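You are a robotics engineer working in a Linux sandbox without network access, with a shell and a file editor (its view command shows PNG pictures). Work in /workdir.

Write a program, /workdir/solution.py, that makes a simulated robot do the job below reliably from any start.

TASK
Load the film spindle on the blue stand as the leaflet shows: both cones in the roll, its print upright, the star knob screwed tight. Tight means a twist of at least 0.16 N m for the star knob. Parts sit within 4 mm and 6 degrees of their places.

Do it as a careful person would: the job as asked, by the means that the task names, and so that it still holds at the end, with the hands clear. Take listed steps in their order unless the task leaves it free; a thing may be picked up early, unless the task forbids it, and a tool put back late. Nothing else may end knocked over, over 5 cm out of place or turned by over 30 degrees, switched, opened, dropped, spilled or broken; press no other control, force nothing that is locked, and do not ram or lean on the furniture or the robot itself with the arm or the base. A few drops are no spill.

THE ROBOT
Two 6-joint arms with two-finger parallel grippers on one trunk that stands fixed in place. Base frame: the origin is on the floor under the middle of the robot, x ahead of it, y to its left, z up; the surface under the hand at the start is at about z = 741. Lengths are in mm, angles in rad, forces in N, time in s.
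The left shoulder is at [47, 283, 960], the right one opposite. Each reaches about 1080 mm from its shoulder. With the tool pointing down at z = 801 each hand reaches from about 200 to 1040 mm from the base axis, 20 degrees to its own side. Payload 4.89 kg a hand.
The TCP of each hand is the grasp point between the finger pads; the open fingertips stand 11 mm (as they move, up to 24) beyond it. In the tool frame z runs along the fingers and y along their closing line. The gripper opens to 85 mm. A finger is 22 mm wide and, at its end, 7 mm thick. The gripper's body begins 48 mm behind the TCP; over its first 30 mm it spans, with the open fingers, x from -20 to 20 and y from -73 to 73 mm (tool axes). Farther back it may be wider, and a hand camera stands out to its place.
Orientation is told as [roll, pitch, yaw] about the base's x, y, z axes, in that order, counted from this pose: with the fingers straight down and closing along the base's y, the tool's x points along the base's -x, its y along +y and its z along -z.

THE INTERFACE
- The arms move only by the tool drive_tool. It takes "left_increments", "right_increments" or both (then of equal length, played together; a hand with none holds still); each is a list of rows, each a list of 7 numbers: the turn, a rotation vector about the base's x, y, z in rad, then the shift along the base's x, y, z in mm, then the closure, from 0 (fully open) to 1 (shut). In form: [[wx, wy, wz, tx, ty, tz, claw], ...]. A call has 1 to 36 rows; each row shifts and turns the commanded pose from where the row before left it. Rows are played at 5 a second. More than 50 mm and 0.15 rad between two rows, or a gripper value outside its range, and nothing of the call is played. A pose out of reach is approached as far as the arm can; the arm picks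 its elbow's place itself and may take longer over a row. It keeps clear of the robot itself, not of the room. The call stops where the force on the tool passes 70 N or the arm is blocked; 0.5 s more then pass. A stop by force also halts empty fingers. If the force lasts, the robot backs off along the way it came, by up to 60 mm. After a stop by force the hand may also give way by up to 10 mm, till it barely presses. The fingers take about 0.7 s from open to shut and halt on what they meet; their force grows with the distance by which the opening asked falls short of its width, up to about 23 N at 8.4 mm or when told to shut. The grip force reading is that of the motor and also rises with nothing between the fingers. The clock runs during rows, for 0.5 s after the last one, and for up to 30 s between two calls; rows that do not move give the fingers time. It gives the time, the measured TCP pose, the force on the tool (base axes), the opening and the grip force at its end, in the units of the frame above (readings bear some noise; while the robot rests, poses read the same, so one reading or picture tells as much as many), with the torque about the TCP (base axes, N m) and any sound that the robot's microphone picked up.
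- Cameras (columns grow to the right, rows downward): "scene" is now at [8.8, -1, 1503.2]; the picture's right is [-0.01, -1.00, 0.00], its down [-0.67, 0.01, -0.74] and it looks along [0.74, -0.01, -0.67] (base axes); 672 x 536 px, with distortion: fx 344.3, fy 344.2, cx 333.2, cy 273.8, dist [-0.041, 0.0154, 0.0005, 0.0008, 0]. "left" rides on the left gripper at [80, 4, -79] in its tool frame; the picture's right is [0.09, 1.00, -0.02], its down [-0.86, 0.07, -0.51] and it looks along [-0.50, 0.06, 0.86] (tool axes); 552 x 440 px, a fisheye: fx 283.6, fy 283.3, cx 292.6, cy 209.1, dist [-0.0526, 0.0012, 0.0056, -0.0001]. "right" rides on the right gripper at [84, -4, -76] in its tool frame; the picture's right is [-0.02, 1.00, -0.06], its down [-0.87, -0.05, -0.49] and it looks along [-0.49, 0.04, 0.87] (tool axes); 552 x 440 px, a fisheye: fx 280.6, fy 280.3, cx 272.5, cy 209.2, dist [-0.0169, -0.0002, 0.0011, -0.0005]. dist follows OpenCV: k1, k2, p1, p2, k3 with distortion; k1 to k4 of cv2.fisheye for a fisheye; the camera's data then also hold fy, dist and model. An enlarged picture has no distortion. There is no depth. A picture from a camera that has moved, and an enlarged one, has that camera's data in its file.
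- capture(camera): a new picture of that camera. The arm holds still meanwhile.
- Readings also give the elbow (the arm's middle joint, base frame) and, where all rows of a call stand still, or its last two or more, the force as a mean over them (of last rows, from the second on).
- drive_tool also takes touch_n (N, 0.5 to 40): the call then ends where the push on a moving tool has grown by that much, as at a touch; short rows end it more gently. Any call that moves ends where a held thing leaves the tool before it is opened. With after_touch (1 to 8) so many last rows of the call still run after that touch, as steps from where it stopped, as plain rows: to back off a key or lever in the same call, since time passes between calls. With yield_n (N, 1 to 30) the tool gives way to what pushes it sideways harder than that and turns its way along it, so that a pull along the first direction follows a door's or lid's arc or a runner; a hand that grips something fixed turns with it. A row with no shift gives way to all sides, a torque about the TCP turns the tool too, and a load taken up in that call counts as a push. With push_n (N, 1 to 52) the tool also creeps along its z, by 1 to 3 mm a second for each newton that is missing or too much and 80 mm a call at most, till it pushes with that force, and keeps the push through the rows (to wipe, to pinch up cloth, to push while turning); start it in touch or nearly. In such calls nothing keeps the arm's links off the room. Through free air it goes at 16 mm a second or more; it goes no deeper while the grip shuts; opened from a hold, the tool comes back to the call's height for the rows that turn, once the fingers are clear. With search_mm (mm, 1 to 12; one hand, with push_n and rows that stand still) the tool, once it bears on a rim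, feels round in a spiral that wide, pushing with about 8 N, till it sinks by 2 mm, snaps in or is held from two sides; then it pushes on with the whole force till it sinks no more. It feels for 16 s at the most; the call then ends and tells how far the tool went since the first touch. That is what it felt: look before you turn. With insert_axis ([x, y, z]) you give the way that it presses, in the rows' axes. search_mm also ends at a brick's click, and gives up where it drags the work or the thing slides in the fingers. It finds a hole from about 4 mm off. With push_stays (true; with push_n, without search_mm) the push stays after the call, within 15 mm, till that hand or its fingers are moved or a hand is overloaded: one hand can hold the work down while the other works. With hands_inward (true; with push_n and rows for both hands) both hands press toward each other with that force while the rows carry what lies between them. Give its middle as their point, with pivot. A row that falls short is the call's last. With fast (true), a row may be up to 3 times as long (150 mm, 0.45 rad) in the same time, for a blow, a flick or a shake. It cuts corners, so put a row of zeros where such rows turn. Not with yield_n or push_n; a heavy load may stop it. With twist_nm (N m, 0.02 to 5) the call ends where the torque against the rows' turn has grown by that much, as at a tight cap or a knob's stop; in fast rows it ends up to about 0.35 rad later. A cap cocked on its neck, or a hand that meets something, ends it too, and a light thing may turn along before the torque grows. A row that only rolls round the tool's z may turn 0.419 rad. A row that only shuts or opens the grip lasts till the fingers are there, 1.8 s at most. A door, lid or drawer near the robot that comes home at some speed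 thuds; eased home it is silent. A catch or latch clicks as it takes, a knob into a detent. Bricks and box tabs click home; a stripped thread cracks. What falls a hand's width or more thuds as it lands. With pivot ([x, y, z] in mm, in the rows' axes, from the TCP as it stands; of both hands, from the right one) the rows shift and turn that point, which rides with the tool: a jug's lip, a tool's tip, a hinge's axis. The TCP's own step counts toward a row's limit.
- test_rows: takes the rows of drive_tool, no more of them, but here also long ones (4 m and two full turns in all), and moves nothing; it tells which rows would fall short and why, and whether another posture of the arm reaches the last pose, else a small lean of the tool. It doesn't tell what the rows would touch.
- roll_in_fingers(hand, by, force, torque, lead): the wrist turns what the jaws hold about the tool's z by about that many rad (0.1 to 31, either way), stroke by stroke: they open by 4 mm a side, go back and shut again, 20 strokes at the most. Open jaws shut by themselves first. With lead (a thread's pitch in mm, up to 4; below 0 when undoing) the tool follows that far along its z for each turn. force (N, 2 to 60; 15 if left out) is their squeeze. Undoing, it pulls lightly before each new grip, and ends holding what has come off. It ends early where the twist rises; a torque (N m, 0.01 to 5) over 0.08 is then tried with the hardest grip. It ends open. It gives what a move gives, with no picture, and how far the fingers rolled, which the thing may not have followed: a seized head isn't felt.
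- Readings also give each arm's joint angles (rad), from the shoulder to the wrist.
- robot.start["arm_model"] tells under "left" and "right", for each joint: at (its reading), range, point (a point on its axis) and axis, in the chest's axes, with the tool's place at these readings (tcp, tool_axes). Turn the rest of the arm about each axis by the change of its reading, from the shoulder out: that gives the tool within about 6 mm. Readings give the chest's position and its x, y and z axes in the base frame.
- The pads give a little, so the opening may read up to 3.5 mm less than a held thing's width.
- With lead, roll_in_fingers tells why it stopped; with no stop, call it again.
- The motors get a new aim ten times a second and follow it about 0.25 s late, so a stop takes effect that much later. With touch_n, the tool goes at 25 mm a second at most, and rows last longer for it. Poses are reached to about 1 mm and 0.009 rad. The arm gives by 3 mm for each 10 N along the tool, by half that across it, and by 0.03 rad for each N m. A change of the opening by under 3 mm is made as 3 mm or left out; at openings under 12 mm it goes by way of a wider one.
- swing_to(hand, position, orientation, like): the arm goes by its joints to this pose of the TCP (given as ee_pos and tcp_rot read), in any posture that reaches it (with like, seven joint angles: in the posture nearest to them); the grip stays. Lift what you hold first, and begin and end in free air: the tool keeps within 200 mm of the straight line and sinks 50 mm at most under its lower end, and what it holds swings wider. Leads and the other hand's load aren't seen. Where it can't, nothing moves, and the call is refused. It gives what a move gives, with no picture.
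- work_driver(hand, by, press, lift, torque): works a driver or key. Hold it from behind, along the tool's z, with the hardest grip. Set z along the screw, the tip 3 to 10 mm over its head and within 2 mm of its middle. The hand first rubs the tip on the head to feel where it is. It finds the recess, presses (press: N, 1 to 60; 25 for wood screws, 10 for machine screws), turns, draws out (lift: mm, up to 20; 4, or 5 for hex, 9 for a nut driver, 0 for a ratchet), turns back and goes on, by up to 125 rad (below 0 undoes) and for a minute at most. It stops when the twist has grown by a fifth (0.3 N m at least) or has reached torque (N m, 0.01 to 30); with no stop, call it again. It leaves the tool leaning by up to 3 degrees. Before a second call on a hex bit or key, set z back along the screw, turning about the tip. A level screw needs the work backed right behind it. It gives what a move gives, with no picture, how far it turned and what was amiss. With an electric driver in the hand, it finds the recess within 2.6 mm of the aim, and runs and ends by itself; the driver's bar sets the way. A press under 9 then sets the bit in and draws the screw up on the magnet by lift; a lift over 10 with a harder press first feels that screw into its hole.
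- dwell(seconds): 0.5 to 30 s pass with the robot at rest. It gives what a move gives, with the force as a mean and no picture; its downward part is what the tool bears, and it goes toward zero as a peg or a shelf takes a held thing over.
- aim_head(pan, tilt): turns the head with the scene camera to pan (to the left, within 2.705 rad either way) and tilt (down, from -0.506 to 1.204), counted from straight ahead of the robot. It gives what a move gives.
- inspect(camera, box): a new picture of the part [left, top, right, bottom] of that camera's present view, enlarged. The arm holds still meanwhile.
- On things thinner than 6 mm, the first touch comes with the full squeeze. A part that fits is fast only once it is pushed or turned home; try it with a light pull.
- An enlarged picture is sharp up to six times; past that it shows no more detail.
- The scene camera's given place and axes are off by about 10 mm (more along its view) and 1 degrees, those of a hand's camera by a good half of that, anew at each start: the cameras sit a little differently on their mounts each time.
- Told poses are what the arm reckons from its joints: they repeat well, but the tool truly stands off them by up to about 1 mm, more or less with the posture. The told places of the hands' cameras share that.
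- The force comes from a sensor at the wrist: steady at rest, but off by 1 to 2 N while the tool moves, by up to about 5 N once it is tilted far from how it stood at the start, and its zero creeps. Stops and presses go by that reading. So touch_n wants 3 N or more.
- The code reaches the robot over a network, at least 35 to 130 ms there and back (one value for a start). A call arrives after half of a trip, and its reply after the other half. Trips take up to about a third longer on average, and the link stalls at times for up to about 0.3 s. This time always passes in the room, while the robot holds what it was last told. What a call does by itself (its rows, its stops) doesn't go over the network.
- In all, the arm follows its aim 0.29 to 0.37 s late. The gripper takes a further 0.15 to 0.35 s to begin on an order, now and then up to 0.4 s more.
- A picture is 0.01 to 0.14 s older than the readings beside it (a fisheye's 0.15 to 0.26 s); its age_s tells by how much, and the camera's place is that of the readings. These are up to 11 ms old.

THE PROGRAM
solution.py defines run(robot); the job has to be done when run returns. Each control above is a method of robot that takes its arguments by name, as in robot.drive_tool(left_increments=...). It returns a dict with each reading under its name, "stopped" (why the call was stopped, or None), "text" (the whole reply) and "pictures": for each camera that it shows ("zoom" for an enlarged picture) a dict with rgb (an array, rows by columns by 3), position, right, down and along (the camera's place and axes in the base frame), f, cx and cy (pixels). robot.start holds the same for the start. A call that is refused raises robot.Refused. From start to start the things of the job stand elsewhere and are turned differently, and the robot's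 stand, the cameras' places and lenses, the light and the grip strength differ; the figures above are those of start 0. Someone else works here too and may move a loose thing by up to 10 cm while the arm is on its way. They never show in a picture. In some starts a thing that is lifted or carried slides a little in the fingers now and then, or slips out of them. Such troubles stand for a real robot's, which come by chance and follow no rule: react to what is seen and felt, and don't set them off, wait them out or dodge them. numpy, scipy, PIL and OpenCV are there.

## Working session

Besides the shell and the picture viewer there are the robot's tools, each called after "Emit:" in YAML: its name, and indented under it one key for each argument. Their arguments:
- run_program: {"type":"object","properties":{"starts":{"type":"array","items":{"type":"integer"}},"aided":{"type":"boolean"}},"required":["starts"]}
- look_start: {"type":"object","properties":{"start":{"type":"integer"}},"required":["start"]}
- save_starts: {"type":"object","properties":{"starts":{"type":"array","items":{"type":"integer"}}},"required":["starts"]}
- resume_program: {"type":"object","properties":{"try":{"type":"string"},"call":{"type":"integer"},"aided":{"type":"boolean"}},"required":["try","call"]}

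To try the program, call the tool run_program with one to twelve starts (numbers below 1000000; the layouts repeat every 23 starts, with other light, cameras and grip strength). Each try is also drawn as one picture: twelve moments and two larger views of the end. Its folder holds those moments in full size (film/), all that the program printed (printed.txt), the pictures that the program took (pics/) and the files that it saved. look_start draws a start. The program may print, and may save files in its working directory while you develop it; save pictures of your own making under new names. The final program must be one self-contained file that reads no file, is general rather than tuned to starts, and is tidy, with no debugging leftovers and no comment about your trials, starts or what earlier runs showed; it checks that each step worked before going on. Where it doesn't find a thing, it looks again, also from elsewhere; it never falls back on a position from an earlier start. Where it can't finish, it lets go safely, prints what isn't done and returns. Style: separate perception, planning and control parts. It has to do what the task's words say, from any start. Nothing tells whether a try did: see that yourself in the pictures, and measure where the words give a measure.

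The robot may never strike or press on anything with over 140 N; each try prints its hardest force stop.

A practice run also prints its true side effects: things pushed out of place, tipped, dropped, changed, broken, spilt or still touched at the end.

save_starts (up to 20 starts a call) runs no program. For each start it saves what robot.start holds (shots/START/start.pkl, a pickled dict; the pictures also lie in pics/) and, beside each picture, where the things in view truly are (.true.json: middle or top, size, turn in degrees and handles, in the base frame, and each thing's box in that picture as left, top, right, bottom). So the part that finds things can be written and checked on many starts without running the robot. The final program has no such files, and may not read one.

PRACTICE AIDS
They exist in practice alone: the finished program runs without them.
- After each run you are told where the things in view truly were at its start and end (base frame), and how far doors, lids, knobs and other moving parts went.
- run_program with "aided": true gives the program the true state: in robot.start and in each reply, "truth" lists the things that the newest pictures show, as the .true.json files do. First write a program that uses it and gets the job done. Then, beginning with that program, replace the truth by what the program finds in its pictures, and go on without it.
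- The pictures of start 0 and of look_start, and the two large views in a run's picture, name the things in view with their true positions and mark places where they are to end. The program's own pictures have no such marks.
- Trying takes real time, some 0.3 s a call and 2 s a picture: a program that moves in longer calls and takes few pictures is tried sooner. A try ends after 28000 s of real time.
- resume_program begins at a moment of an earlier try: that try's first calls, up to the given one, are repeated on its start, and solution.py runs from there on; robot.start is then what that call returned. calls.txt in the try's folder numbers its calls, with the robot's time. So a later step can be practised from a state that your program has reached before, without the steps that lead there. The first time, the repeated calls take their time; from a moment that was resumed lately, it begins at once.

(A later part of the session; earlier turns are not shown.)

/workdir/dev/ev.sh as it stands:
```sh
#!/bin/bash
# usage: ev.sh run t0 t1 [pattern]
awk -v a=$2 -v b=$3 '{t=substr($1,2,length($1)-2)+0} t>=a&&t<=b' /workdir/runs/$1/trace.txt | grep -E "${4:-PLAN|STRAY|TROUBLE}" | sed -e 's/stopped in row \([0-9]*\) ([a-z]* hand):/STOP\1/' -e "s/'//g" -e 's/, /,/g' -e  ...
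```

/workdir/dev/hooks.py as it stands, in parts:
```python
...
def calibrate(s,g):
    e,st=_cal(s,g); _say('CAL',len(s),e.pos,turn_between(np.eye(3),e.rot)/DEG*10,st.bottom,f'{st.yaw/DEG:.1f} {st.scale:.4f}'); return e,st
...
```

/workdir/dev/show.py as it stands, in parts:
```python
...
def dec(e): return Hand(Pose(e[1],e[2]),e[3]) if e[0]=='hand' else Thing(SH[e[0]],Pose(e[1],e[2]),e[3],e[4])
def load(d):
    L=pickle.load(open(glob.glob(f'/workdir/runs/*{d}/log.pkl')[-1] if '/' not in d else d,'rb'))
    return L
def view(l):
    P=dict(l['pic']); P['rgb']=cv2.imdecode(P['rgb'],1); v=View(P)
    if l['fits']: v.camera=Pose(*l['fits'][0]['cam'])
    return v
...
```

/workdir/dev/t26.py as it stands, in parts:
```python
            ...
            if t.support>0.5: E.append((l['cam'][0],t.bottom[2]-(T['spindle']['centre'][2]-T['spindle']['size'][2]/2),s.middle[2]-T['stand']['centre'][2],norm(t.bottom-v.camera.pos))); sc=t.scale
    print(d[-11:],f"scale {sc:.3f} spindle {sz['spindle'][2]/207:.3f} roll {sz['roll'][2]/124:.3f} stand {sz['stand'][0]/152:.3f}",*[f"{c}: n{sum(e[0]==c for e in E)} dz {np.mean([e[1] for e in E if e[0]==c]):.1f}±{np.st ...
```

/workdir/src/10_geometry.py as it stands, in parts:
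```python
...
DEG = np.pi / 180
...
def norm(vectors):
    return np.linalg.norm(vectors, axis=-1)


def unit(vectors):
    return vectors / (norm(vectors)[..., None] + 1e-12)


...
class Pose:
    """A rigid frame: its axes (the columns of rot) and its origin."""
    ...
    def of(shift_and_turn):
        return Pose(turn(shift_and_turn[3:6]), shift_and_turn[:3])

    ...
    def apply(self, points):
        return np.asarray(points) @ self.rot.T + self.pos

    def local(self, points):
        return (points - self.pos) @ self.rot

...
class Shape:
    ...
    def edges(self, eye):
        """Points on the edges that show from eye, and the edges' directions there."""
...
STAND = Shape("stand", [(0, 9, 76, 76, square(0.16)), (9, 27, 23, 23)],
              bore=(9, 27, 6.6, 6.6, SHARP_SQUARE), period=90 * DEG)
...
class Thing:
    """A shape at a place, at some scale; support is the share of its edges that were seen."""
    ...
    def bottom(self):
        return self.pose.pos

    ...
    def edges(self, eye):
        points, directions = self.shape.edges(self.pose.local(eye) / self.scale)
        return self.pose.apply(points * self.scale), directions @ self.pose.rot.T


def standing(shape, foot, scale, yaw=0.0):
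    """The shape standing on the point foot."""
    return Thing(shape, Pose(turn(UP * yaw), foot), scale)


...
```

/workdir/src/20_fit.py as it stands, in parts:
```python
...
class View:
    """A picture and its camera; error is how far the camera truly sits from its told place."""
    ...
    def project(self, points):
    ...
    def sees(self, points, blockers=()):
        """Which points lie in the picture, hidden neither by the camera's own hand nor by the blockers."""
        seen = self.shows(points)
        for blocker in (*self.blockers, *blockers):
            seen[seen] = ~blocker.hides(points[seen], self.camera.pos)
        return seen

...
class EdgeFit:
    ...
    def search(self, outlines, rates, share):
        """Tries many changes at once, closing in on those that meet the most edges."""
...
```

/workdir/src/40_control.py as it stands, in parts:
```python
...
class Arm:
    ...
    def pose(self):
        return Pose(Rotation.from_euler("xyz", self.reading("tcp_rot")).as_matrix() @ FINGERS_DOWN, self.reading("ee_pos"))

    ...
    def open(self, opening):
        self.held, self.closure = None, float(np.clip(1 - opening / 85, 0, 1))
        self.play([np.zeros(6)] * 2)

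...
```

```bash
cd /workdir && grep CAL runs/028_start60/trace.txt | cut -c1-150; dev/ev.sh 028_start60 0 290 "measure_fitted|mv slide_home"; echo ...; dev/ev.sh 028_start60 2200 2900 "measure_fitted<inspect|mv slide_home|torque" | awk '!/sup 0.[0-3]/' | head -50
```

```text
[16] CAL 1 [0.6 0.2 0.3] [3.7 1.5 0.9] [ 775.2 -147.9  742.1] 8.3 1.0268
[20] CAL 2 [ 1.3 -0.4  0.7] [ 3.3 -0.5 -0.7] [ 772.1 -146.3  748.9] 8.4 1.0027
[24] CAL 3 [ 0.2 -1.9  3.4] [ 3.7  0.8 -0.7] [ 771.4 -145.9  747.9] 8.5 0.9951
[27] CAL 4 [ 0.3 -1.6  3.8] [ 3.9  0.3 -0.7] [ 771.4 -146.   748.5] 8.4 0.9928
[31] CAL 5 [ 0.2 -1.5  3.8] [ 4.2  0.4 -0.6] [ 771.4 -146.   748.6] 8.4 0.9926
[40] CAL 1 [ 0.1  0.2 -0.3] [6.4 2.5 1.1] [ 771.1 -148.6  745.1] 8.9 0.9793
[44] CAL 2 [ 2.4 -0.1  0.1] [4.6 3.6 1. ] [ 771.4 -145.7  746.3] 8.9 0.9754
[48] CAL 3 [ 1.9 -0.4 -0.9] [3.8 4.3 3.1] [ 770.9 -145.5  748.4] 8.7 0.9719
[52] CAL 4 [ 2.2 -1.2 -0.7] [2.8 4.6 3.2] [ 771.1 -144.9  747.6] 8.7 0.9736
[56] CAL 5 [ 2.2 -0.4 -1.1] [3.6 5.  2.4] [ 770.9 -144.9  748.5] 8.7 0.9724
[94] mv slide_home<put_on r 5 {touch_n: 6} p [766.2,-146.2,860.3] r [0.002,-0.719,0.162] F [-0.1,0.3,0.0] Tz -0.03 w 13.2 STOP5 the 
[103] fit 19 measure_fitted<inspect spindle sup 0.85 at [771.1 -144.8 758.6] slope 0.8>-178 yaw 8.7 d [0.2 0.1 1.3]
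[103] fit 19 measure_fitted<inspect spindle sup 0.55 at [770.8 -144.8 763.8] slope 1.1>-173 yaw 8.7 d [-0.1 0.1 -0.5]
[142] mv slide_home<put_on r 36 {touch_n: 6} p [764.0,-145.4,803.7] r [0.002,-0.733,0.002] F [-0.3,0.4,-0.8] Tz -0.02 w 50.1 STOP36 th 
[151] fit 25 measure_fitted<inspect pulley sup 0.98 at [770.7 -145.3 781.1] slope 0.2>171 d [-0.2 -0.4 1.5]
[151] fit 25 measure_fitted<inspect pulley sup 0.97 at [770.6 -145.3 781.2] slope 0.2>173 d [-0.3 -0.4 -5.4]
[189] mv slide_home<put_on l 35 {touch_n: 6} p [766.1,-144.2,842.4] r [0.012,-0.733,-0.529] F [-2.0,2.4,0.9] Tz -0.06 w 46.5 STOP35 the 
[197] fit 31 measure_fitted<inspect plate~ sup 0.78 at [771.2 -146. 791.9] slope 0.1>166 d [-0.2 -0. 0.2]
[197] fit 31 measure_fitted<inspect plate~ sup 0.79 at [771.1 -146. 792. ] slope 0.0>175 d [-0.3 0. -6.7]
[236] mv slide_home<put_on r 32 {touch_n: 6} p [764.4,-184.3,925.6] r [-0.003,-0.733,0.007] F [0.1,0.3,-2.3] Tz -0.07 w 21.6 STOP32 th 
[244] fit 37 measure_fitted<inspect roll sup 0.92 at [771.2 -144.7 805.5] slope 0.3>33 d [0.3 0.2 1.6]
[244] fit 37 measure_fitted<inspect roll sup 0.92 at [771.1 -144.7 805.5] slope 0.3>34 d [0.2 0.2 -5.4]
[273] mv slide_home<put_on r 12 {touch_n: 6} p [770.3,-144.6,954.7] r [-0.005,-0.004,0.004] F [0.1,0.0,1.1] Tz -0.01 w 39.6 STOP12 th 
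[281] fit 43 measure_fitted<inspect plate sup 0.68 at [770.6 -145. 904.1] slope 0.2>-160 d [-0.3 -0.2 3. ]
[281] fit 43 measure_fitted<inspect plate sup 0.68 at [770.5 -145. 904.2] slope 0.1>-159 d [-0.4 -0.2 -4. ]
[283] fit 44 measure_fitted<inspect plate sup 0.69 at [770.8 -144.9 904.3] slope 0.1>62 d [-0.1 -0. 3.1]
[283] fit 44 measure_fitted<inspect plate sup 0.69 at [770.7 -145. 904.4] slope 0.2>63 d [-0.2 -0.1 -3.8]
...
[2207] fit 289 measure_fitted<inspect plate sup 0.70 at [770.5 -145.1 904.1] slope 0.1>-168 d [-0.4 -0.2 2.9]
[2207] fit 289 measure_fitted<inspect plate sup 0.69 at [770.3 -145.1 904.2] slope 0.1>-173 d [-0.6 -0.2 -4. ]
[2237] mv slide_home<put_on r 5 {touch_n: 6} p [767.4,-147.6,965.8] r [0.003,-0.358,0.525] F [0.1,0.9,1.1] Tz -0.07 w 39.9 STOP5 the 
[2238] mv slide_home<put_on r 3 p [767.4,-147.6,968.8] r [0.003,-0.358,0.525] F [0.6,1.1,-0.4] Tz -0.08 w 39.9 
[2240] mv slide_home<put_on r 3 p [766.4,-148.4,969.1] r [0.0,-0.345,0.526] F [-0.1,1.1,-0.5] Tz -0.09 w 39.9 
[2241] mv slide_home<put_on r 4 {touch_n: 8} p [766.7,-148.0,965.6] r [0.002,-0.353,0.525] F [0.2,1.2,0.2] Tz -0.1 w 39.9 STOP4 the 
[2249] fit 296 measure_fitted<inspect red disc sup 0.81 at [771.2 -144.8 939.9] slope 0.0>3 d [0.3 0.1 2.7]
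[2249] fit 296 measure_fitted<inspect red disc sup 0.83 at [771. -144.8 940. ] slope 0.0>10 d [0.1 0. -4.2]
[2527] torque -0.060
[2534] torque -0.063
[2538] torque -0.024
[2543] torque 0.087
[2547] torque 0.030
[2552] torque 0.207
[2559] fit 311 measure_fitted<inspect knob sup 0.95 at [771.4 -144.6 948.1] slope 0.2>22 yaw 11.8 d [0.5 0.2 3.6]
[2559] fit 311 measure_fitted<inspect knob sup 0.96 at [771.1 -144.7 948.4] slope 0.1>31 yaw 11.8 d [0.2 0.2 -3.2]
[2559] fit 311 measure_fitted<inspect knob sup 0.97 at [771.4 -144.6 948.1] slope 0.2>21 yaw 12.1 d [0.5 0.2 3.5]
[2559] fit 311 measure_fitted<inspect knob sup 0.96 at [771.1 -144.7 948.4] slope 0.1>23 yaw 12.1 d [0.2 0.2 -3.2]
[2559] fit 311 measure_fitted<inspect knob sup 0.97 at [771.4 -144.6 948.1] slope 0.2>18 yaw 12.3 d [0.5 0.2 3.6]
[2559] fit 311 measure_fitted<inspect knob sup 0.96 at [771.4 -144.6 948.1] slope 0.2>30 yaw 71.6 d [0.5 0.2 3.6]
[2559] fit 311 measure_fitted<inspect knob sup 0.97 at [771.1 -144.7 948.4] slope 0.1>35 yaw 71.6 d [0.2 0.2 -3.2]
[2562] fit 312 measure_fitted<inspect knob sup 0.98 at [770.9 -144.5 948.6] slope 0.1>110 yaw 11.7 d [-0. 0.3 4. ]
[2562] fit 312 measure_fitted<inspect knob sup 0.98 at [770.7 -144.7 948.8] slope 0.1>133 yaw 11.8 d [-0.2 0.2 -2.7]
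[2562] fit 312 measure_fitted<inspect knob sup 0.98 at [770.9 -144.5 948.6] slope 0.1>105 yaw 11.9 d [-0. 0.3 4.1]
[2562] fit 312 measure_fitted<inspect knob sup 0.98 at [770.7 -144.7 948.8] slope 0.1>143 yaw 11.9 d [-0.2 0.2 -2.7]
[2562] fit 312 measure_fitted<inspect knob sup 0.99 at [770.9 -144.5 948.6] slope 0.1>117 yaw 71.6 d [-0. 0.3 4.1]
[2562] fit 312 measure_fitted<inspect knob sup 0.99 at [770.7 -144.7 948.8] slope 0.1>136 yaw 71.6 d [-0.2 0.2 -2.7]
[2583] torque -0.040
[2589] torque -0.043
[2594] torque 0.000
[2598] torque 0.227
[2608] fit 314 measure_fitted<inspect knob sup 0.95 at [771. -144.5 948.3] slope 0.1>89 yaw 4.4 d [0.1 0.3 3.7]
[2608] fit 314 measure_fitted<inspect knob sup 0.95 at [770.7 -144.6 948.5] slope 0.1>105 yaw 4.4 d [-0.2 0.3 -3. ]
[2608] fit 314 measure_fitted<inspect knob sup 0.96 at [771. -144.5 948.3] slope 0.1>90 yaw 4.6 d [0.1 0.3 3.8]
[2608] fit 314 measure_fitted<inspect knob sup 0.95 at [770.8 -144.6 948.5] slope 0.1>102 yaw 4.6 d [-0.1 0.3 -3.1]
[2608] fit 314 measure_fitted<inspect knob sup 0.95 at [771. -144.5 948.3] slope 0.1>88 yaw 64.1 d [0.1 0.3 3.7]
[2608] fit 314 measure_fitted<inspect knob sup 0.95 at [771. -144.5 948.3] slope 0.1>87 yaw 64.2 d [0.1 0.3 3.7]
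[2608] fit 314 measure_fitted<inspect knob sup 0.95 at [770.8 -144.6 948.5] slope 0.1>101 yaw 64.3 d [-0.1 0.3 -3.1]
[2611] fit 315 measure_fitted<inspect knob sup 0.97 at [770.9 -144.6 948.1] slope 0.1>108 yaw 4.8 d [-0. 0.3 3.6]
[2611] fit 315 measure_fitted<inspect knob sup 0.97 at [770.7 -144.8 948.3] slope 0.1>134 yaw 4.8 d [-0.2 0.1 -3.2]
[2611] fit 315 measure_fitted<inspect knob sup 0.97 at [770.9 -144.6 948.1] slope 0.1>100 yaw 5.0 d [-0. 0.3 3.6]
[2611] fit 315 measure_fitted<inspect knob sup 0.97 at [770.7 -144.7 948.3] slope 0.0>137 yaw 5.0 d [-0.2 0.1 -3.2]
[2611] fit 315 measure_fitted<inspect knob sup 0.97 at [770.9 -144.6 948.1] slope 0.1>120 yaw 64.5 d [-0. 0.2 3.6]
[2611] fit 315 measure_fitted<inspect knob sup 0.97 at [770.9 -144.6 948.1] slope 0.1>112 yaw 64.6 d [0. 0.2 3.6]
[2611] fit 315 measure_fitted<inspect knob sup 0.98 at [770.7 -144.7 948.3] slope 0.1>130 yaw 64.6 d [-0.1 0.1 -3.3]
[2632] torque -0.053
[2638] torque -0.050
[2643] torque 0.090
[2647] torque 0.037
[2652] torque 0.267
```

```bash
cd /workdir && ls runs/028_start60 && cat > dev/cal.py <<'EOF'
import sys,re,glob,numpy as np
for f in sorted(glob.glob(f'/workdir/runs/{sys.argv[1]}*/trace.txt')):
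    L=open(f).read().splitlines()
    cal=[l for l in L if ' CAL ' in l]
    ends=[l for l,n in zip(cal,cal[1:]+[' CAL 1 ']) if ' CAL 1 ' in n]
    v=[(float(re.findall(r'\[(.*?)\]',l)[3].split()[-1]),float(l.split()[-1])) for l in ends]
    d={}; side='?'
    for l in L:
        m=re.search(r' mv \S+ ([lr]) ',l)
        if m: side=m[1]
        m=re.search(r'fit (\d+) measure_fitted<inspect (.*?) sup ([\d.]+).* d \[(.*?)\]',l)
        if m and m[2] not in d and float(m[3])>0.5: d[m[2]]=side+m[4].split()[-1]
    print(f.split('/')[-2],v,f'{100*(v[0][1]-v[-1][1]):+.1f}%',*d.values())
EOF
python3 dev/cal.py '02[3478]'
```

```text
calls.txt
film
film.png
log.pkl
pics
printed.txt
solution.py
trace.txt
023_start0 [(741.2, 1.0393), (740.6, 1.0383)] +0.1%
023_start1 [(735.4, 1.0015), (733.5, 1.0155)] -1.4%
023_start14 [(749.5, 0.9903), (748.6, 0.9861)] +0.4%
023_start16 [(741.9, 1.0203), (743.2, 1.0205)] -0.0%
023_start18 [(731.5, 1.0184), (731.7, 1.0176)] +0.1%
023_start19 [(741.0, 1.0059), (740.5, 1.0123)] -0.6%
023_start2 [(744.8, 1.0434), (744.0, 1.0435)] -0.0%
023_start3 [(735.4, 1.0389), (735.4, 1.0392)] -0.0%
023_start4 [(737.7, 1.0281), (738.2, 1.0398)] -1.2%
023_start5 [(743.1, 1.0174), (742.4, 1.0205)] -0.3%
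023_start8 [(733.1, 1.0013), (733.2, 1.0042)] -0.3%
024_start1 [(735.2, 1.0009), (734.1, 1.0133)] -1.2% l0.6 r0.8 l0.4 r-1.4 r-1.6 l1.1 r-0.6
024_start5 [(743.3, 1.0163), (742.1, 1.0196)] -0.3% l0.2
027_start46 [(741.8, 1.0278), (741.8, 1.0375)] -1.0% l0.4 r1.1 l0.5 r-0.9 r-0.2 r-0.6 r0.3
027_start5 [(742.8, 1.0186), (742.8, 1.0195)] -0.1% l0.8 r0.6 l0. r-0.4 r-0.2 l0.1 l0.9
028_start47 [(734.3, 1.0065), (734.1, 1.0046)] +0.2% l0.8 r1.5 l-0.5 r-0.2 r0.1 l-0.5 r0.8
028_start48 [(744.4, 1.0457), (742.9, 1.0451)] +0.1% l-0.1 l0.6 l-0.4 r-0.2 l-0.2 l-1.1 l0.4
028_start49 [(736.4, 1.0368), (735.8, 1.04)] -0.3% l0.9 l0.9 l-0.1 r-0.1 r1. l0.5 r2.
028_start50 [(737.6, 1.0296), (737.7, 1.033)] -0.3% l0.5 l0.9 l0.3 r-0. r0.5 l0.7 r1.3
028_start52 [(741.5, 0.9927), (741.2, 0.998)] -0.5% r-0.2 l1.2 l0. r-0.6 r-0.2 r-0.3 r0.6
028_start53 [(739.7, 0.9981), (739.6, 0.994)] +0.4% l0.6 r1. l-0.2 r-0.4 r0.7 l-0.6 r1.4
028_start54 [(733.3, 0.9976), (733.0, 1.0057)] -0.8% l0.7 r1. l0.6 r-0.6 r-0.1 l0.8 l2.4
028_start56 [(731.7, 0.9775), (731.1, 0.975)] +0.3% l1.3 l1.3 l0.2 l0.2 r1.5 l0.6 l1.7
028_start57 [(745.9, 1.0252), (744.3, 1.0273)] -0.2% l0.4 l0.9 l-0.1 r-0.5 r0.5 l0.1 l1.2
028_start58 [(747.9, 1.0067), (748.9, 1.0065)] +0.0% l0.5 l0.9 l-0.5 r-1.7 r-0.9 r-0.9 l0.1
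028_start60 [(748.6, 0.9926), (748.5, 0.9724)] +2.0% r1.3 r1.5 l0.2 r1.6 r3. r2.7 r3.6
028_start61 [(732.0, 0.9672), (733.4, 0.9572)] +1.0% l0.8 l1.3 l0.2 r0.8 r2.2 l0.3 r2.9
```

```bash
cd /workdir && cat dev/show.py | head -40; cat > dev/t27.py <<'EOF'
import sys,pickle,glob,numpy as np
sys.path.insert(0,'/workdir/dev')
src=''.join(open(f).read() for f in sorted(glob.glob('/workdir/src/*.py'))); exec(src)
np.set_printoptions(precision=2,suppress=True,linewidth=200)
L=pickle.load(open('/workdir/runs/028_start60/log.pkl','rb'))
for i,e in enumerate(L[:14]):
    p=e['pic']; print(i,e['cam'],e['tag'],{k:np.round(v,3) for k,v in p.items() if k in('f','cx','cy','along','fy')},len(e['fits']),e['fits'] and (e['fits'][-1]['fit'][0],round(e['fits'][-1]['fit'][4],2)))
EOF
python3 dev/t27.py
```

```text
from lib import *
SH={s.name:s for s in (STAND,HOLDER,SPINDLE,PULLEY,PLATE,ROLL,DISC,KNOB,LEAFLET)}
SH.update({n+'~':s.inverted for n,s in list(SH.items())})
def dec(e): return Hand(Pose(e[1],e[2]),e[3]) if e[0]=='hand' else Thing(SH[e[0]],Pose(e[1],e[2]),e[3],e[4])
def load(d):
    L=pickle.load(open(glob.glob(f'/workdir/runs/*{d}/log.pkl')[-1] if '/' not in d else d,'rb'))
    return L
def view(l):
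    P=dict(l['pic']); P['rgb']=cv2.imdecode(P['rgb'],1); v=View(P)
    if l['fits']: v.camera=Pose(*l['fits'][0]['cam'])
    return v
if __name__=='__main__':
    ims=[]; size=int(os.environ.get('S',480))
    for a in sys.argv[1:]:
        if 'start' in a: L=load(a); continue
        l=L[int(a)]; best={}
        for f in l['fits']:
            if f['fit'][0] in SH and f['fit'][4]>=best.get(f['fit'][0],[0]*5)[4]: best[f['fit'][0]]=f['fit']
        hd=[dec(b) for f in l['fits'][:1] for b in f['blockers'] if b[0]=='hand']
        ims.append(draw(view(l),[] if os.environ.get('RAW') else [dec(e) for e in best.values()],hd,size,f"{a} {l['tag'][:22]} "+' '.join(f'{e[4]:.2f}' for e in best.values())))
    mont(ims,min(len(ims),1920//size),'/workdir/my/m1.png')
def bench_of(run,i):
    m=load(run)[i]['plan']; b=Bench(); b.z,b.scale,b.table=m['z'],m['scale'],m['table']; b.stand=dec(m['stand']); b.leaflet=m['leaflet'] and dec(m['leaflet'])
    b.loose=[dec(e) for e in m['loose']]; b.stack=[dec(e) for e in m['stack']]; t=dec(m['thing']); t=min(b.loose,key=lambda x:norm(x.middle-t.middle))
    return b,Planner(pickle.load(open('/workdir/shots/1/start.pkl','rb')),b),t
0 scene overlook<prepare {'along': array([ 0.72, -0.  , -0.69]), 'f': np.float64(302.4), 'cx': np.float64(325.7), 'cy': np.float64(278.8), 'fy': np.float64(301.8)} 0 []
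1 scene table_views<overlook {'along': array([ 0.72, -0.  , -0.69]), 'f': np.float64(885.4), 'cx': np.float64(450.3), 'cy': np.float64(296.5)} 17 ('spindle', 0.73)
2 scene table_views<overlook {'along': array([ 0.72, -0.  , -0.69]), 'f': np.float64(874.9), 'cx': np.float64(-96.5), 'cy': np.float64(296.5)} 9 ('star knob~', 0.49)
3 left calibrate_hand<prepare {'along': array([ 0.55, -0.32, -0.77]), 'f': np.float64(510.0), 'cx': np.float64(290.0), 'cy': np.float64(420.5)} 2 ('stand', 0.6)
4 left calibrate_hand<prepare {'along': array([-0.18, -0.61, -0.77]), 'f': np.float64(382.7), 'cx': np.float64(279.5), 'cy': np.float64(396.8)} 2 ('stand', 0.55)
5 left calibrate_hand<prepare {'along': array([ 0.79, -0.48, -0.39]), 'f': np.float64(328.3), 'cx': np.float64(275.6), 'cy': np.float64(388.0)} 2 ('stand', 0.57)
6 left calibrate_hand<prepare {'along': array([ 0.59,  0.25, -0.77]), 'f': np.float64(376.1), 'cx': np.float64(258.7), 'cy': np.float64(385.7)} 2 ('stand', 0.64)
7 left calibrate_hand<prepare {'along': array([ 0.55, -0.33, -0.77]), 'f': np.float64(425.2), 'cx': np.float64(287.7), 'cy': np.float64(410.5)} 2 ('stand', 0.68)
8 right calibrate_hand<prepare {'along': array([ 0.35,  0.07, -0.93]), 'f': np.float64(526.2), 'cx': np.float64(271.1), 'cy': np.float64(354.3)} 2 ('stand', 0.69)
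9 right calibrate_hand<prepare {'along': array([ 0.15, -0.32, -0.94]), 'f': np.float64(442.7), 'cx': np.float64(254.4), 'cy': np.float64(331.6)} 2 ('stand', 0.64)
10 right calibrate_hand<prepare {'along': array([ 0.88,  0.17, -0.46]), 'f': np.float64(384.8), 'cx': np.float64(273.9), 'cy': np.float64(329.3)} 2 ('stand', 0.56)
11 right calibrate_hand<prepare {'along': array([ 0.03,  0.36, -0.93]), 'f': np.float64(425.8), 'cx': np.float64(261.8), 'cy': np.float64(338.3)} 2 ('stand', 0.57)
12 right calibrate_hand<prepare {'along': array([ 0.1 , -0.01, -0.99]), 'f': np.float64(492.4), 'cx': np.float64(271.1), 'cy': np.float64(346.4)} 2 ('stand', 0.7)
13 scene table_views<locate {'along': array([ 0.72, -0.  , -0.69]), 'f': np.float64(885.4), 'cx': np.float64(447.3), 'cy': np.float64(303.9)} 16 ('spindle', 0.71)
```

```bash
cd /workdir/dev && cat > t27.py <<'EOF'
from show import *
T={47:(772,796,853,910,933,948,847),48:(783,809,868,927,951,966,862),49:(775,801,860,919,943,958,854),50:(777,803,861,920,943,959,855),52:(779,803,860,916,939,953,854),53:(777,802,858,915,937,952,852),54:(771,795,852,909,932,947,846),56:(769,793,848,904,926,941,843),57:(785,810,868,927,950,965,862),58:(787,811,868,925,947,962,862),60:(786,810,866,922,944,959,860),61:(769.4,793,848,903,925,939,842),46:(781,806,865,923,947,962,859),5:(782,807,864,922,945,960,858)}
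N=(37.65,62,119,175.5,197.8,212.05,112.5)
D=[]
for s,z in T.items():
    sc,z0=np.polyfit(N,z,1); L=load(f'02[78]_start{s}')
    for side in('left','right'):
        S=[]
        for l in L:
            if l['cam']==side and l['tag'].startswith('calibrate_hand') and l['fits']:
                f=l['fits'][-1]; v=view(l); v.camera=Pose(*f['cam']); S.append((v,dec(f['fit']),[dec(b) for b in f['blockers']]))
        D.append((s,side,sc,z0,S))
pickle.dump([(s,side,sc,z0,[(v.picture,(v.camera.rot,v.camera.pos),(t.pose.rot,t.pose.pos,t.scale),v.sees(t.edges(v.camera.pos)[0],b)) for v,t,b in S]) for s,side,sc,z0,S in D],open('/tmp/cal.pkl','wb'))
EOF
python3 t27.py; cat > t28.py <<'EOF'
from show import *
D=pickle.load(open('/tmp/cal.pkl','rb'))
def bundle(S,guess,sf,sb,sk=1e-6):
    obs=[]
    for v,t,seen in S:
        p,d=t.edges(v.camera.pos); p,d=p[seen],d[seen]; px=v.project(p); n=unit(v.project(p+0.1*d)-px)[:,::-1]*(1,-1)
        loc=t.pose.local(p)/t.scale; out=np.sign(np.sum(n*(px-v.project(t.middle)),1))*(norm(loc[:,:2])>50)
        obs.append((v,loc,px,n,out))
    def unpack(u): return Pose.of(u),standing(STAND,guess.bottom+u[6:9],guess.scale+u[10],guess.yaw+u[9])
    def mis(u):
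        e,st=unpack(u); r=[u/([5]*3+[0.6*DEG]*3+[30,30,15,5*DEG,0.05,sf,sb,sk])]
        for v,loc,px,n,out in obs:
            l=(v.told@e).local(st.pose.apply(loc*st.scale)); a=np.arctan2(norm(l[:,:2]),l[:,2]); a=a*(1+u[11]+u[13]*a*a)
            q=unit(l[:,:2])*np.tan(a)[:,None]*v.picture['f']+(v.picture['cx'],v.picture['cy'])
            r.append((np.sum((q-px)*n,1)*280/v.picture['f']+out*u[12])/(0.1*len(px)**0.5/2))
        return np.concatenate(r)
    s=least_squares(mis,np.zeros(14),x_scale='jac'); return unpack(s.x)[1],s.x[11:],s.cost
R=[]
for s,side,sc,z0,raw in D:
    S=[]
    for pic,cam,t,seen in raw:
        v=View(pic); v.camera=Pose(*cam); S.append((v,Thing(STAND,Pose(*t[:2]),t[2]),seen))
    e,st=calibrate([x[:2] for x in S],standing(STAND,S[-1][1].bottom,S[-1][1].scale,S[-1][1].yaw)); row=[100*(st.scale-sc),st.bottom[2]-z0]; ex=[]
    for sf,sb in((1e-6,1e-4),(0.01,1e-4),(1e-6,0.5),(0.01,0.5)):
        b,x,c=bundle(S,st,sf,sb); row+=[100*(b.scale-sc),b.bottom[2]-z0]; ex.append(f'{100*x[0]:.1f}/{x[1]:.2f}/{c:.0f}')
    R.append(row); print(s,side[0],f'{sc:.3f}',np.round(row,1),*ex)
R=np.array(R); np.set_printoptions(precision=2); print(R.mean(0),R.std(0),(R[::2]-R[1::2]).std(0),((R[::2]+R[1::2])/2).std(0),sep='\n')
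EOF
python3 t28.py
```

```text
47 l 1.008 [-0.2  0.7 -0.   0.1  0.1  0.1 -0.2  0.2 -0.1  0.2] -0.0/0.00/45 -0.1/0.00/45 -0.0/0.08/44 -0.2/0.11/44
47 r 1.008 [-0.3  0.5 -0.2  0.  -0.1  0.  -0.8  0.1 -0.4  0.1] -0.0/0.00/54 -0.1/0.00/54 -0.0/0.24/51 -0.5/0.31/49
48 l 1.047 [-0.1  0.6  0.4  0.2  0.3  0.2  0.4  0.2  0.3  0.2] 0.0/-0.00/98 0.1/-0.00/98 0.0/-0.01/98 0.2/-0.04/98
48 r 1.047 [-0.2 -0.9 -0.7 -0.6 -0.4 -0.6 -0.7 -0.6 -0.5 -0.6] -0.0/0.00/182 -0.3/0.00/181 -0.0/0.01/182 -0.3/0.06/181
49 l 1.047 [-1.   0.6 -0.1  0.  -0.1  0.   0.   0.   0.   0. ] -0.0/-0.00/27 -0.0/-0.00/27 0.0/-0.04/27 0.0/-0.04/27
49 r 1.047 [-0.7  0.  -1.  -0.3 -0.5 -0.2 -1.3 -0.3 -0.7 -0.2] -0.0/0.00/45 -0.4/0.00/44 -0.0/0.15/44 -0.7/0.25/41
50 l 1.038 [-0.9 -0.5 -0.4 -1.5 -0.8 -1.5 -0.6 -1.5 -0.8 -1.5] 0.0/0.00/34 0.4/0.00/33 0.0/0.07/34 0.3/0.01/33
50 r 1.038 [-0.5 -0.3 -0.6 -0.6 -0.5 -0.6 -0.7 -0.6 -0.6 -0.6] -0.0/0.00/81 -0.1/0.00/81 -0.0/0.05/81 -0.2/0.10/80
52 l 0.998 [-0.5  0.2  0.8 -0.8  1.  -0.8  0.7 -0.8  0.9 -0.8] -0.0/0.00/84 -0.2/0.00/84 -0.0/0.06/84 -0.3/0.10/83
52 r 0.998 [ 0.  -0.1  0.3 -0.6  0.2 -0.6  0.2 -0.6  0.1 -0.6] 0.0/0.00/11 0.2/0.00/11 0.0/0.06/11 0.1/0.05/11
53 l 1.000 [-0.2  0.3  0.1 -0.   0.1 -0.   0.1 -0.   0.1 -0. ] -0.0/0.00/13 -0.0/0.00/13 -0.0/0.00/13 -0.1/0.01/13
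53 r 1.000 [-0.6  0.1 -0.7 -0.1 -0.9 -0.1 -0.8 -0.1 -0.9 -0.1] 0.0/0.00/18 0.2/-0.00/17 0.0/0.02/18 0.2/-0.01/17
54 l 1.008 [-1.   0.7 -0.8  0.9 -0.2  1.  -0.4  0.9 -0.1  1. ] -0.0/-0.00/110 -0.7/-0.00/105 -0.0/-0.15/108 -0.7/-0.05/104
54 r 1.008 [-0.2  0.4 -0.7  0.5  0.   0.5 -0.6  0.5 -0.1  0.5] -0.0/-0.00/32 -0.6/0.00/28 -0.0/-0.03/32 -0.7/0.09/28
56 l 0.983 [-0.5 -0.2 -0.2 -0.6  0.6 -0.7 -0.2 -0.6  0.4 -0.7] -0.0/0.00/51 -0.7/0.00/47 -0.0/0.02/51 -0.9/0.14/46
56 r 0.983 [-0.8 -0.8 -0.4 -0.8  0.8 -0.8 -0.3 -0.8  0.6 -0.7] -0.0/-0.00/144 -1.1/0.00/133 -0.0/-0.04/144 -1.3/0.16/132
57 l 1.032 [-0.7  0.  -1.   0.  -0.9  0.  -1.1  0.  -1.   0. ] -0.0/0.00/25 -0.1/0.00/25 -0.0/0.04/25 -0.2/0.06/25
57 r 1.032 [-0.5 -1.6 -0.1 -2.1 -0.1 -2.1 -0.2 -2.1 -0.2 -2.1] 0.0/0.00/36 0.0/0.00/36 -0.0/0.04/36 -0.0/0.04/36
58 l 1.003 [ 0.4 -1.1  0.7 -1.4  0.9 -1.4  0.7 -1.4  0.8 -1.3] -0.0/0.00/31 -0.2/0.00/30 -0.0/0.01/31 -0.3/0.06/30
58 r 1.003 [ 0.4 -0.1  0.2  0.2  0.2  0.2  0.5  0.2  0.4  0.2] -0.0/-0.00/34 -0.0/-0.00/34 0.0/-0.12/33 0.1/-0.14/33
60 l 0.989 [ 0.3 -0.   0.1  0.3  0.4  0.3  0.2  0.3  0.4  0.3] -0.0/-0.00/53 -0.3/0.00/52 -0.0/-0.06/53 -0.4/0.02/52
60 r 0.989 [-1.7 -0.1 -1.7  0.1  0.6  0.1 -1.7  0.1  0.4  0.2] -0.0/-0.00/150 -2.0/0.00/134 -0.0/-0.02/150 -2.3/0.23/131
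61 l 0.972 [-0.5 -0.6 -0.7 -0.3 -0.6 -0.3 -0.9 -0.3 -0.6 -0.2] -0.0/0.00/158 -0.2/0.00/158 -0.0/0.06/158 -0.3/0.10/157
61 r 0.972 [-1.5  0.7 -1.4  0.5 -1.1  0.5 -1.6  0.5 -1.2  0.5] -0.0/0.00/43 -0.3/0.00/43 -0.0/0.05/43 -0.4/0.09/42
46 l 1.036 [-0.8 -0.1 -1.1 -0.5 -1.2 -0.5 -1.2 -0.5 -1.3 -0.5] 0.0/0.00/21 0.3/0.00/21 0.0/0.10/21 0.2/0.06/20
46 r 1.036 [ 0.1 -0.1  0.1 -0.2  0.  -0.2  0.2 -0.2  0.1 -0.2] 0.0/-0.00/18 0.1/-0.00/18 0.0/-0.02/18 0.1/-0.05/18
5 l 1.019 [-0.  -0.7  0.  -0.6  0.3 -0.7  0.2 -0.7  0.3 -0.7] -0.0/-0.00/12 -0.2/-0.00/12 -0.0/-0.06/12 -0.2/-0.03/12
5 r 1.019 [ 0.1 -0.7  0.4 -1.5  0.2 -1.5  0.1 -1.4  0.  -1.4] 0.0/0.00/34 0.2/0.00/33 0.0/0.12/33 0.1/0.11/33
[-0.43 -0.11 -0.31 -0.34 -0.06 -0.33 -0.36 -0.34 -0.13 -0.32]
[0.51 0.58 0.61 0.67 0.59 0.68 0.65 0.66 0.58 0.67]
[0.73 0.75 0.76 0.84 0.62 0.84 0.81 0.84 0.63 0.83]
[0.36 0.43 0.45 0.51 0.5  0.53 0.46 0.51 0.48 0.53]
```

```bash
cd /workdir/dev && cat > t29.py <<'EOF'
from show import *
for s in (5,46,47,48,49,50,52,53,54,56,57,58,60,61):
    L=load(f'02[78]_start{s}')
    l=[l for l in L if l['tag'].startswith('measure_load<hover') and any(f['fit'][0]=='stand' for f in l['fits'])][-1]
    sp=[f for f in l['fits'] if f['fit'][0]=='spindle'][0]; st=[f for f in l['fits'] if f['fit'][0]=='stand'][0]
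    b=[m['plan']['scale'] for m in L if 'plan' in m][0]
    print(s,l['cam'],f"spindle-bench {100*(sp['fit'][3]-b):+.1f} spindle-stand {100*(sp['fit'][3]-st['fit'][3]):+.1f}",dec(st['fit']).top-dec(st['guess']).top,f"{st['fit'][4]:.2f} {sp['fit'][4]:.2f}")
EOF
python3 t29.py; cd ..; dev/ev.sh 028_start49 60 135 . | grep -v "sup 0.[012]" | head -50
```

```text
5 left spindle-bench -0.3 spindle-stand -0.2 [ 0.14  0.2  -0.03] 0.51 0.79
46 left spindle-bench -0.9 spindle-stand +0.1 [ 0.4  -0.06 -0.38] 0.76 0.83
47 left spindle-bench -0.1 spindle-stand -0.3 [ 0.09  0.01 -0.22] 0.70 0.84
48 left spindle-bench -0.6 spindle-stand -0.7 [-0.31  0.69 -0.71] 0.65 0.75
49 left spindle-bench +0.0 spindle-stand +0.3 [ 0.95  0.01 -0.52] 0.63 0.82
50 left spindle-bench -0.6 spindle-stand -0.2 [ 1.08 -0.36 -0.57] 0.77 0.86
52 right spindle-bench -0.4 spindle-stand -0.4 [-0.06  0.06 -0.45] 0.69 0.81
53 left spindle-bench -0.0 spindle-stand -0.4 [ 0.08 -0.28 -0.47] 0.77 0.84
54 left spindle-bench -0.7 spindle-stand +0.1 [ 1.15 -0.08 -0.84] 0.67 0.76
56 left spindle-bench +0.0 spindle-stand -0.2 [ 0.68 -0.19  0.15] 0.75 0.79
57 left spindle-bench -0.3 spindle-stand -0.1 [ 0.07  0.35 -0.51] 0.65 0.86
58 left spindle-bench -0.4 spindle-stand -0.4 [-0.04  0.28  0.6 ] 0.52 0.81
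60 right spindle-bench -0.1 spindle-stand -0.1 [ 1.3   0.32 -0.26] 0.77 0.83
61 left spindle-bench +0.4 spindle-stand -0.6 [-0.15 -0.2  -0.21] 0.78 0.86
[61] mv travel<face r 14 p [790.5,-40.3,895.9] r [0.0,0.0,0.321] F [-0.3,0.3,0.1] Tz 0.03 w 85.1 
[61] fit 12 calibrate_hand<prepare stand sup 0.69 at [766.1 -48.7 735.9] slope 0.1>-70 yaw 43.4 d [-3.9 -0.2 0. ]
[61] fit 12 calibrate_hand<prepare stand sup 0.67 at [766.2 -48.7 735.9] slope 0.2>-68 yaw 43.4 d [0. -0. -0.1]
[61] CAL 5 [0.8 -2.6 -15.8] [-3. -1.8 0.9] [766.1 -48.5 735.8] 43.4 1.0400
[66] mv park<table_views r 18 p [469.7,-498.9,1088.8] r [-0.005,0.002,-0.002] F [0.2,0.5,-0.2] Tz 0.01 w 85.1 
[66] PLAN fitting 14 spindle sup 0.63 at [878.7 121.7 743.2] slope 0.5>100 yaw 41.1 -> 0.8 left spindle lean 42 az -15 spot 0 to spindle at [766.1 -48.5 745.2] slope 0.0>0 yaw 43.4 az -13
[72] mv travel<face l 15 p [786.4,139.9,1038.6] r [-0.002,-0.258,-0.199] F [0.3,0.6,0.9] Tz -0.04 w 85.1 
[72] fit 15 take_in<confirm holder sup 0.89 at [881.6 121.5 735.8] slope 0.2>170 yaw 40.6 d [-1.1 -0.2 0. ]
[72] fit 15 take_in<confirm spindle sup 0.64 at [881.6 121.5 743.1] slope 0.1>-90 yaw 40.6 d [-0. -0. 0.]
[74] mv take<fetch l 2 p [786.4,140.1,1038.7] r [-0.002,-0.258,-0.199] F [0.5,0.6,0.9] Tz -0.03 w 35.5 
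[78] mv travel<take l 13 p [844.8,131.1,897.0] r [0.003,-0.729,-0.264] F [1.8,0.6,2.4] Tz -0.14 w 35.5 
[78] fit 16 measure_loose<take holder sup 0.79 at [882. 121.4 736.1] slope 0.3>-107 yaw 40.7 d [0.4 -0.1 -0.3]
[78] fit 16 measure_loose<take spindle sup 0.81 at [882.5 121.2 743.3] slope 0.2>-69 yaw 40.7 d [0.5 -0.1 0. ]
[79] mv take<fetch l 3 p [875.0,122.9,881.2] r [0.007,-0.731,-0.265] F [1.7,0.7,1.7] Tz -0.15 w 35.5 
[81] mv take<fetch l 7 {touch_n: 4} p [874.9,122.9,851.2] r [0.007,-0.731,-0.265] F [1.5,0.6,2.3] Tz -0.12 w 35.5 
[83] mv take<fetch l 3 p [874.8,122.8,851.4] r [0.003,-0.731,-0.263] F [1.4,-0.3,2.3] Tz -0.11 w 13.7 
[88] mv travel<start_on l 24 p [758.2,-46.6,902.3] r [-0.007,-0.756,-0.218] F [1.9,0.8,20.5] Tz -0.12 w 13.7 
[90] mv travel<start_on l 3 p [757.6,-47.1,888.7] r [0.005,-0.731,-0.226] F [2.1,0.5,18.5] Tz -0.12 w 13.7 
[90] fit 18 measure_load<hover spindle sup 0.35 at [846.6 -72.4 826. ] slope 60.3>166 yaw 41.9 d [-0.7 -5.3 1.6]
[90] fit 18 measure_load<hover spindle sup 0.39 at [851.6 -73.1 837.2] slope 64.0>166 yaw 41.4 d [4.3 -6. 12.8]
[90] fit 18 measure_load<hover spindle sup 0.35 at [838.8 -70.9 828.1] slope 53.7>165 yaw 40.8 d [3.4 -6.6 19.2]
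[90] fit 18 measure_load<hover spindle sup 0.33 at [823.5 -60.3 792.6] slope 34.7>168 yaw 43.0 d [3.1 0.6 -3.7]
[90] TROUBLE the spindle does not show in the fingers
[90] PLAN detour 19 spindle sup 0.81 at [765.4 -48.4 780.6] slope 0.3>-76 yaw 42.9 -> 6.7 left spindle lean 42 az -13 spot 0 to spindle at [786. 340.4 748. ] slope 90.0>90 yaw 0.0 az 90
[100] mv travel<set_down l 34 p [786.1,449.1,889.3] r [-0.002,0.857,1.565] F [-1.4,2.3,-1.7] Tz 0.13 w 13.7 
[102] mv travel<set_down l 3 p [786.3,448.7,899.2] r [-0.002,0.836,1.574] F [-1.1,2.0,-1.3] Tz 0.09 w 13.7 
[108] mv set_down<put_on l 30 {touch_n: 7} p [785.8,449.0,760.4] r [-0.002,0.841,1.565] F [-1.0,1.9,1.5] Tz 0.1 w 13.7 STOP30 the 
[110] mv let_go<set_down l 2 p [785.8,449.0,760.4] r [-0.002,0.841,1.565] F [-1.0,2.0,1.0] Tz 0.11 w 30.4 
[112] mv let_go<set_down l 10 p [785.5,488.9,800.0] r [-0.002,0.841,1.565] F [-1.3,1.8,0.4] Tz 0.09 w 30.4 
[115] mv let_go<set_down l 10 p [785.7,489.3,1007.2] r [-0.002,0.841,1.565] F [-1.2,2.2,0.8] Tz 0.09 w 30.4 
[117] mv let_go<set_down l 2 p [785.7,489.3,1007.1] r [-0.002,0.841,1.565] F [-1.4,2.2,0.8] Tz 0.11 w 84.7 
[122] mv travel<face l 21 p [751.9,-41.6,871.1] r [0.0,-0.609,-0.422] F [1.0,0.8,1.7] Tz -0.13 w 84.7 
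[124] mv travel<face l 8 p [750.0,-50.1,870.8] r [0.002,-0.611,0.089] F [1.9,0.2,1.6] Tz -0.04 w 84.7 
[129] mv park<table_views l 19 p [470.3,501.0,1089.7] r [0.002,0.002,0.005] F [0.0,-0.1,-0.1] Tz -0.01 w 84.7 
[135] mv travel<face l 13 p [740.5,360.2,941.1] r [-0.004,-0.527,1.094] F [1.0,-1.4,1.3] Tz 0.1 w 84.7 
```

```bash
cd /workdir && S=480 python3 dev/show.py 028_start49 16 17 18 19; grep -n "" runs/028_start49/calls.txt | sed -n '38,50p' | cut -c1-260
```

```text
38:38 81.2 s drive_tool
39:39 82.9 s drive_tool
40:40 88.4 s drive_tool
41:41 89.6 s drive_tool
42:42 89.7 s inspect
43:43 90.0 s inspect
44:44 91.2 s inspect
45:45 100.2 s drive_tool
46:46 101.6 s drive_tool
47:47 108.3 s drive_tool
48:48 109.8 s drive_tool
49:49 112.4 s drive_tool
50:50 115.1 s drive_tool
```

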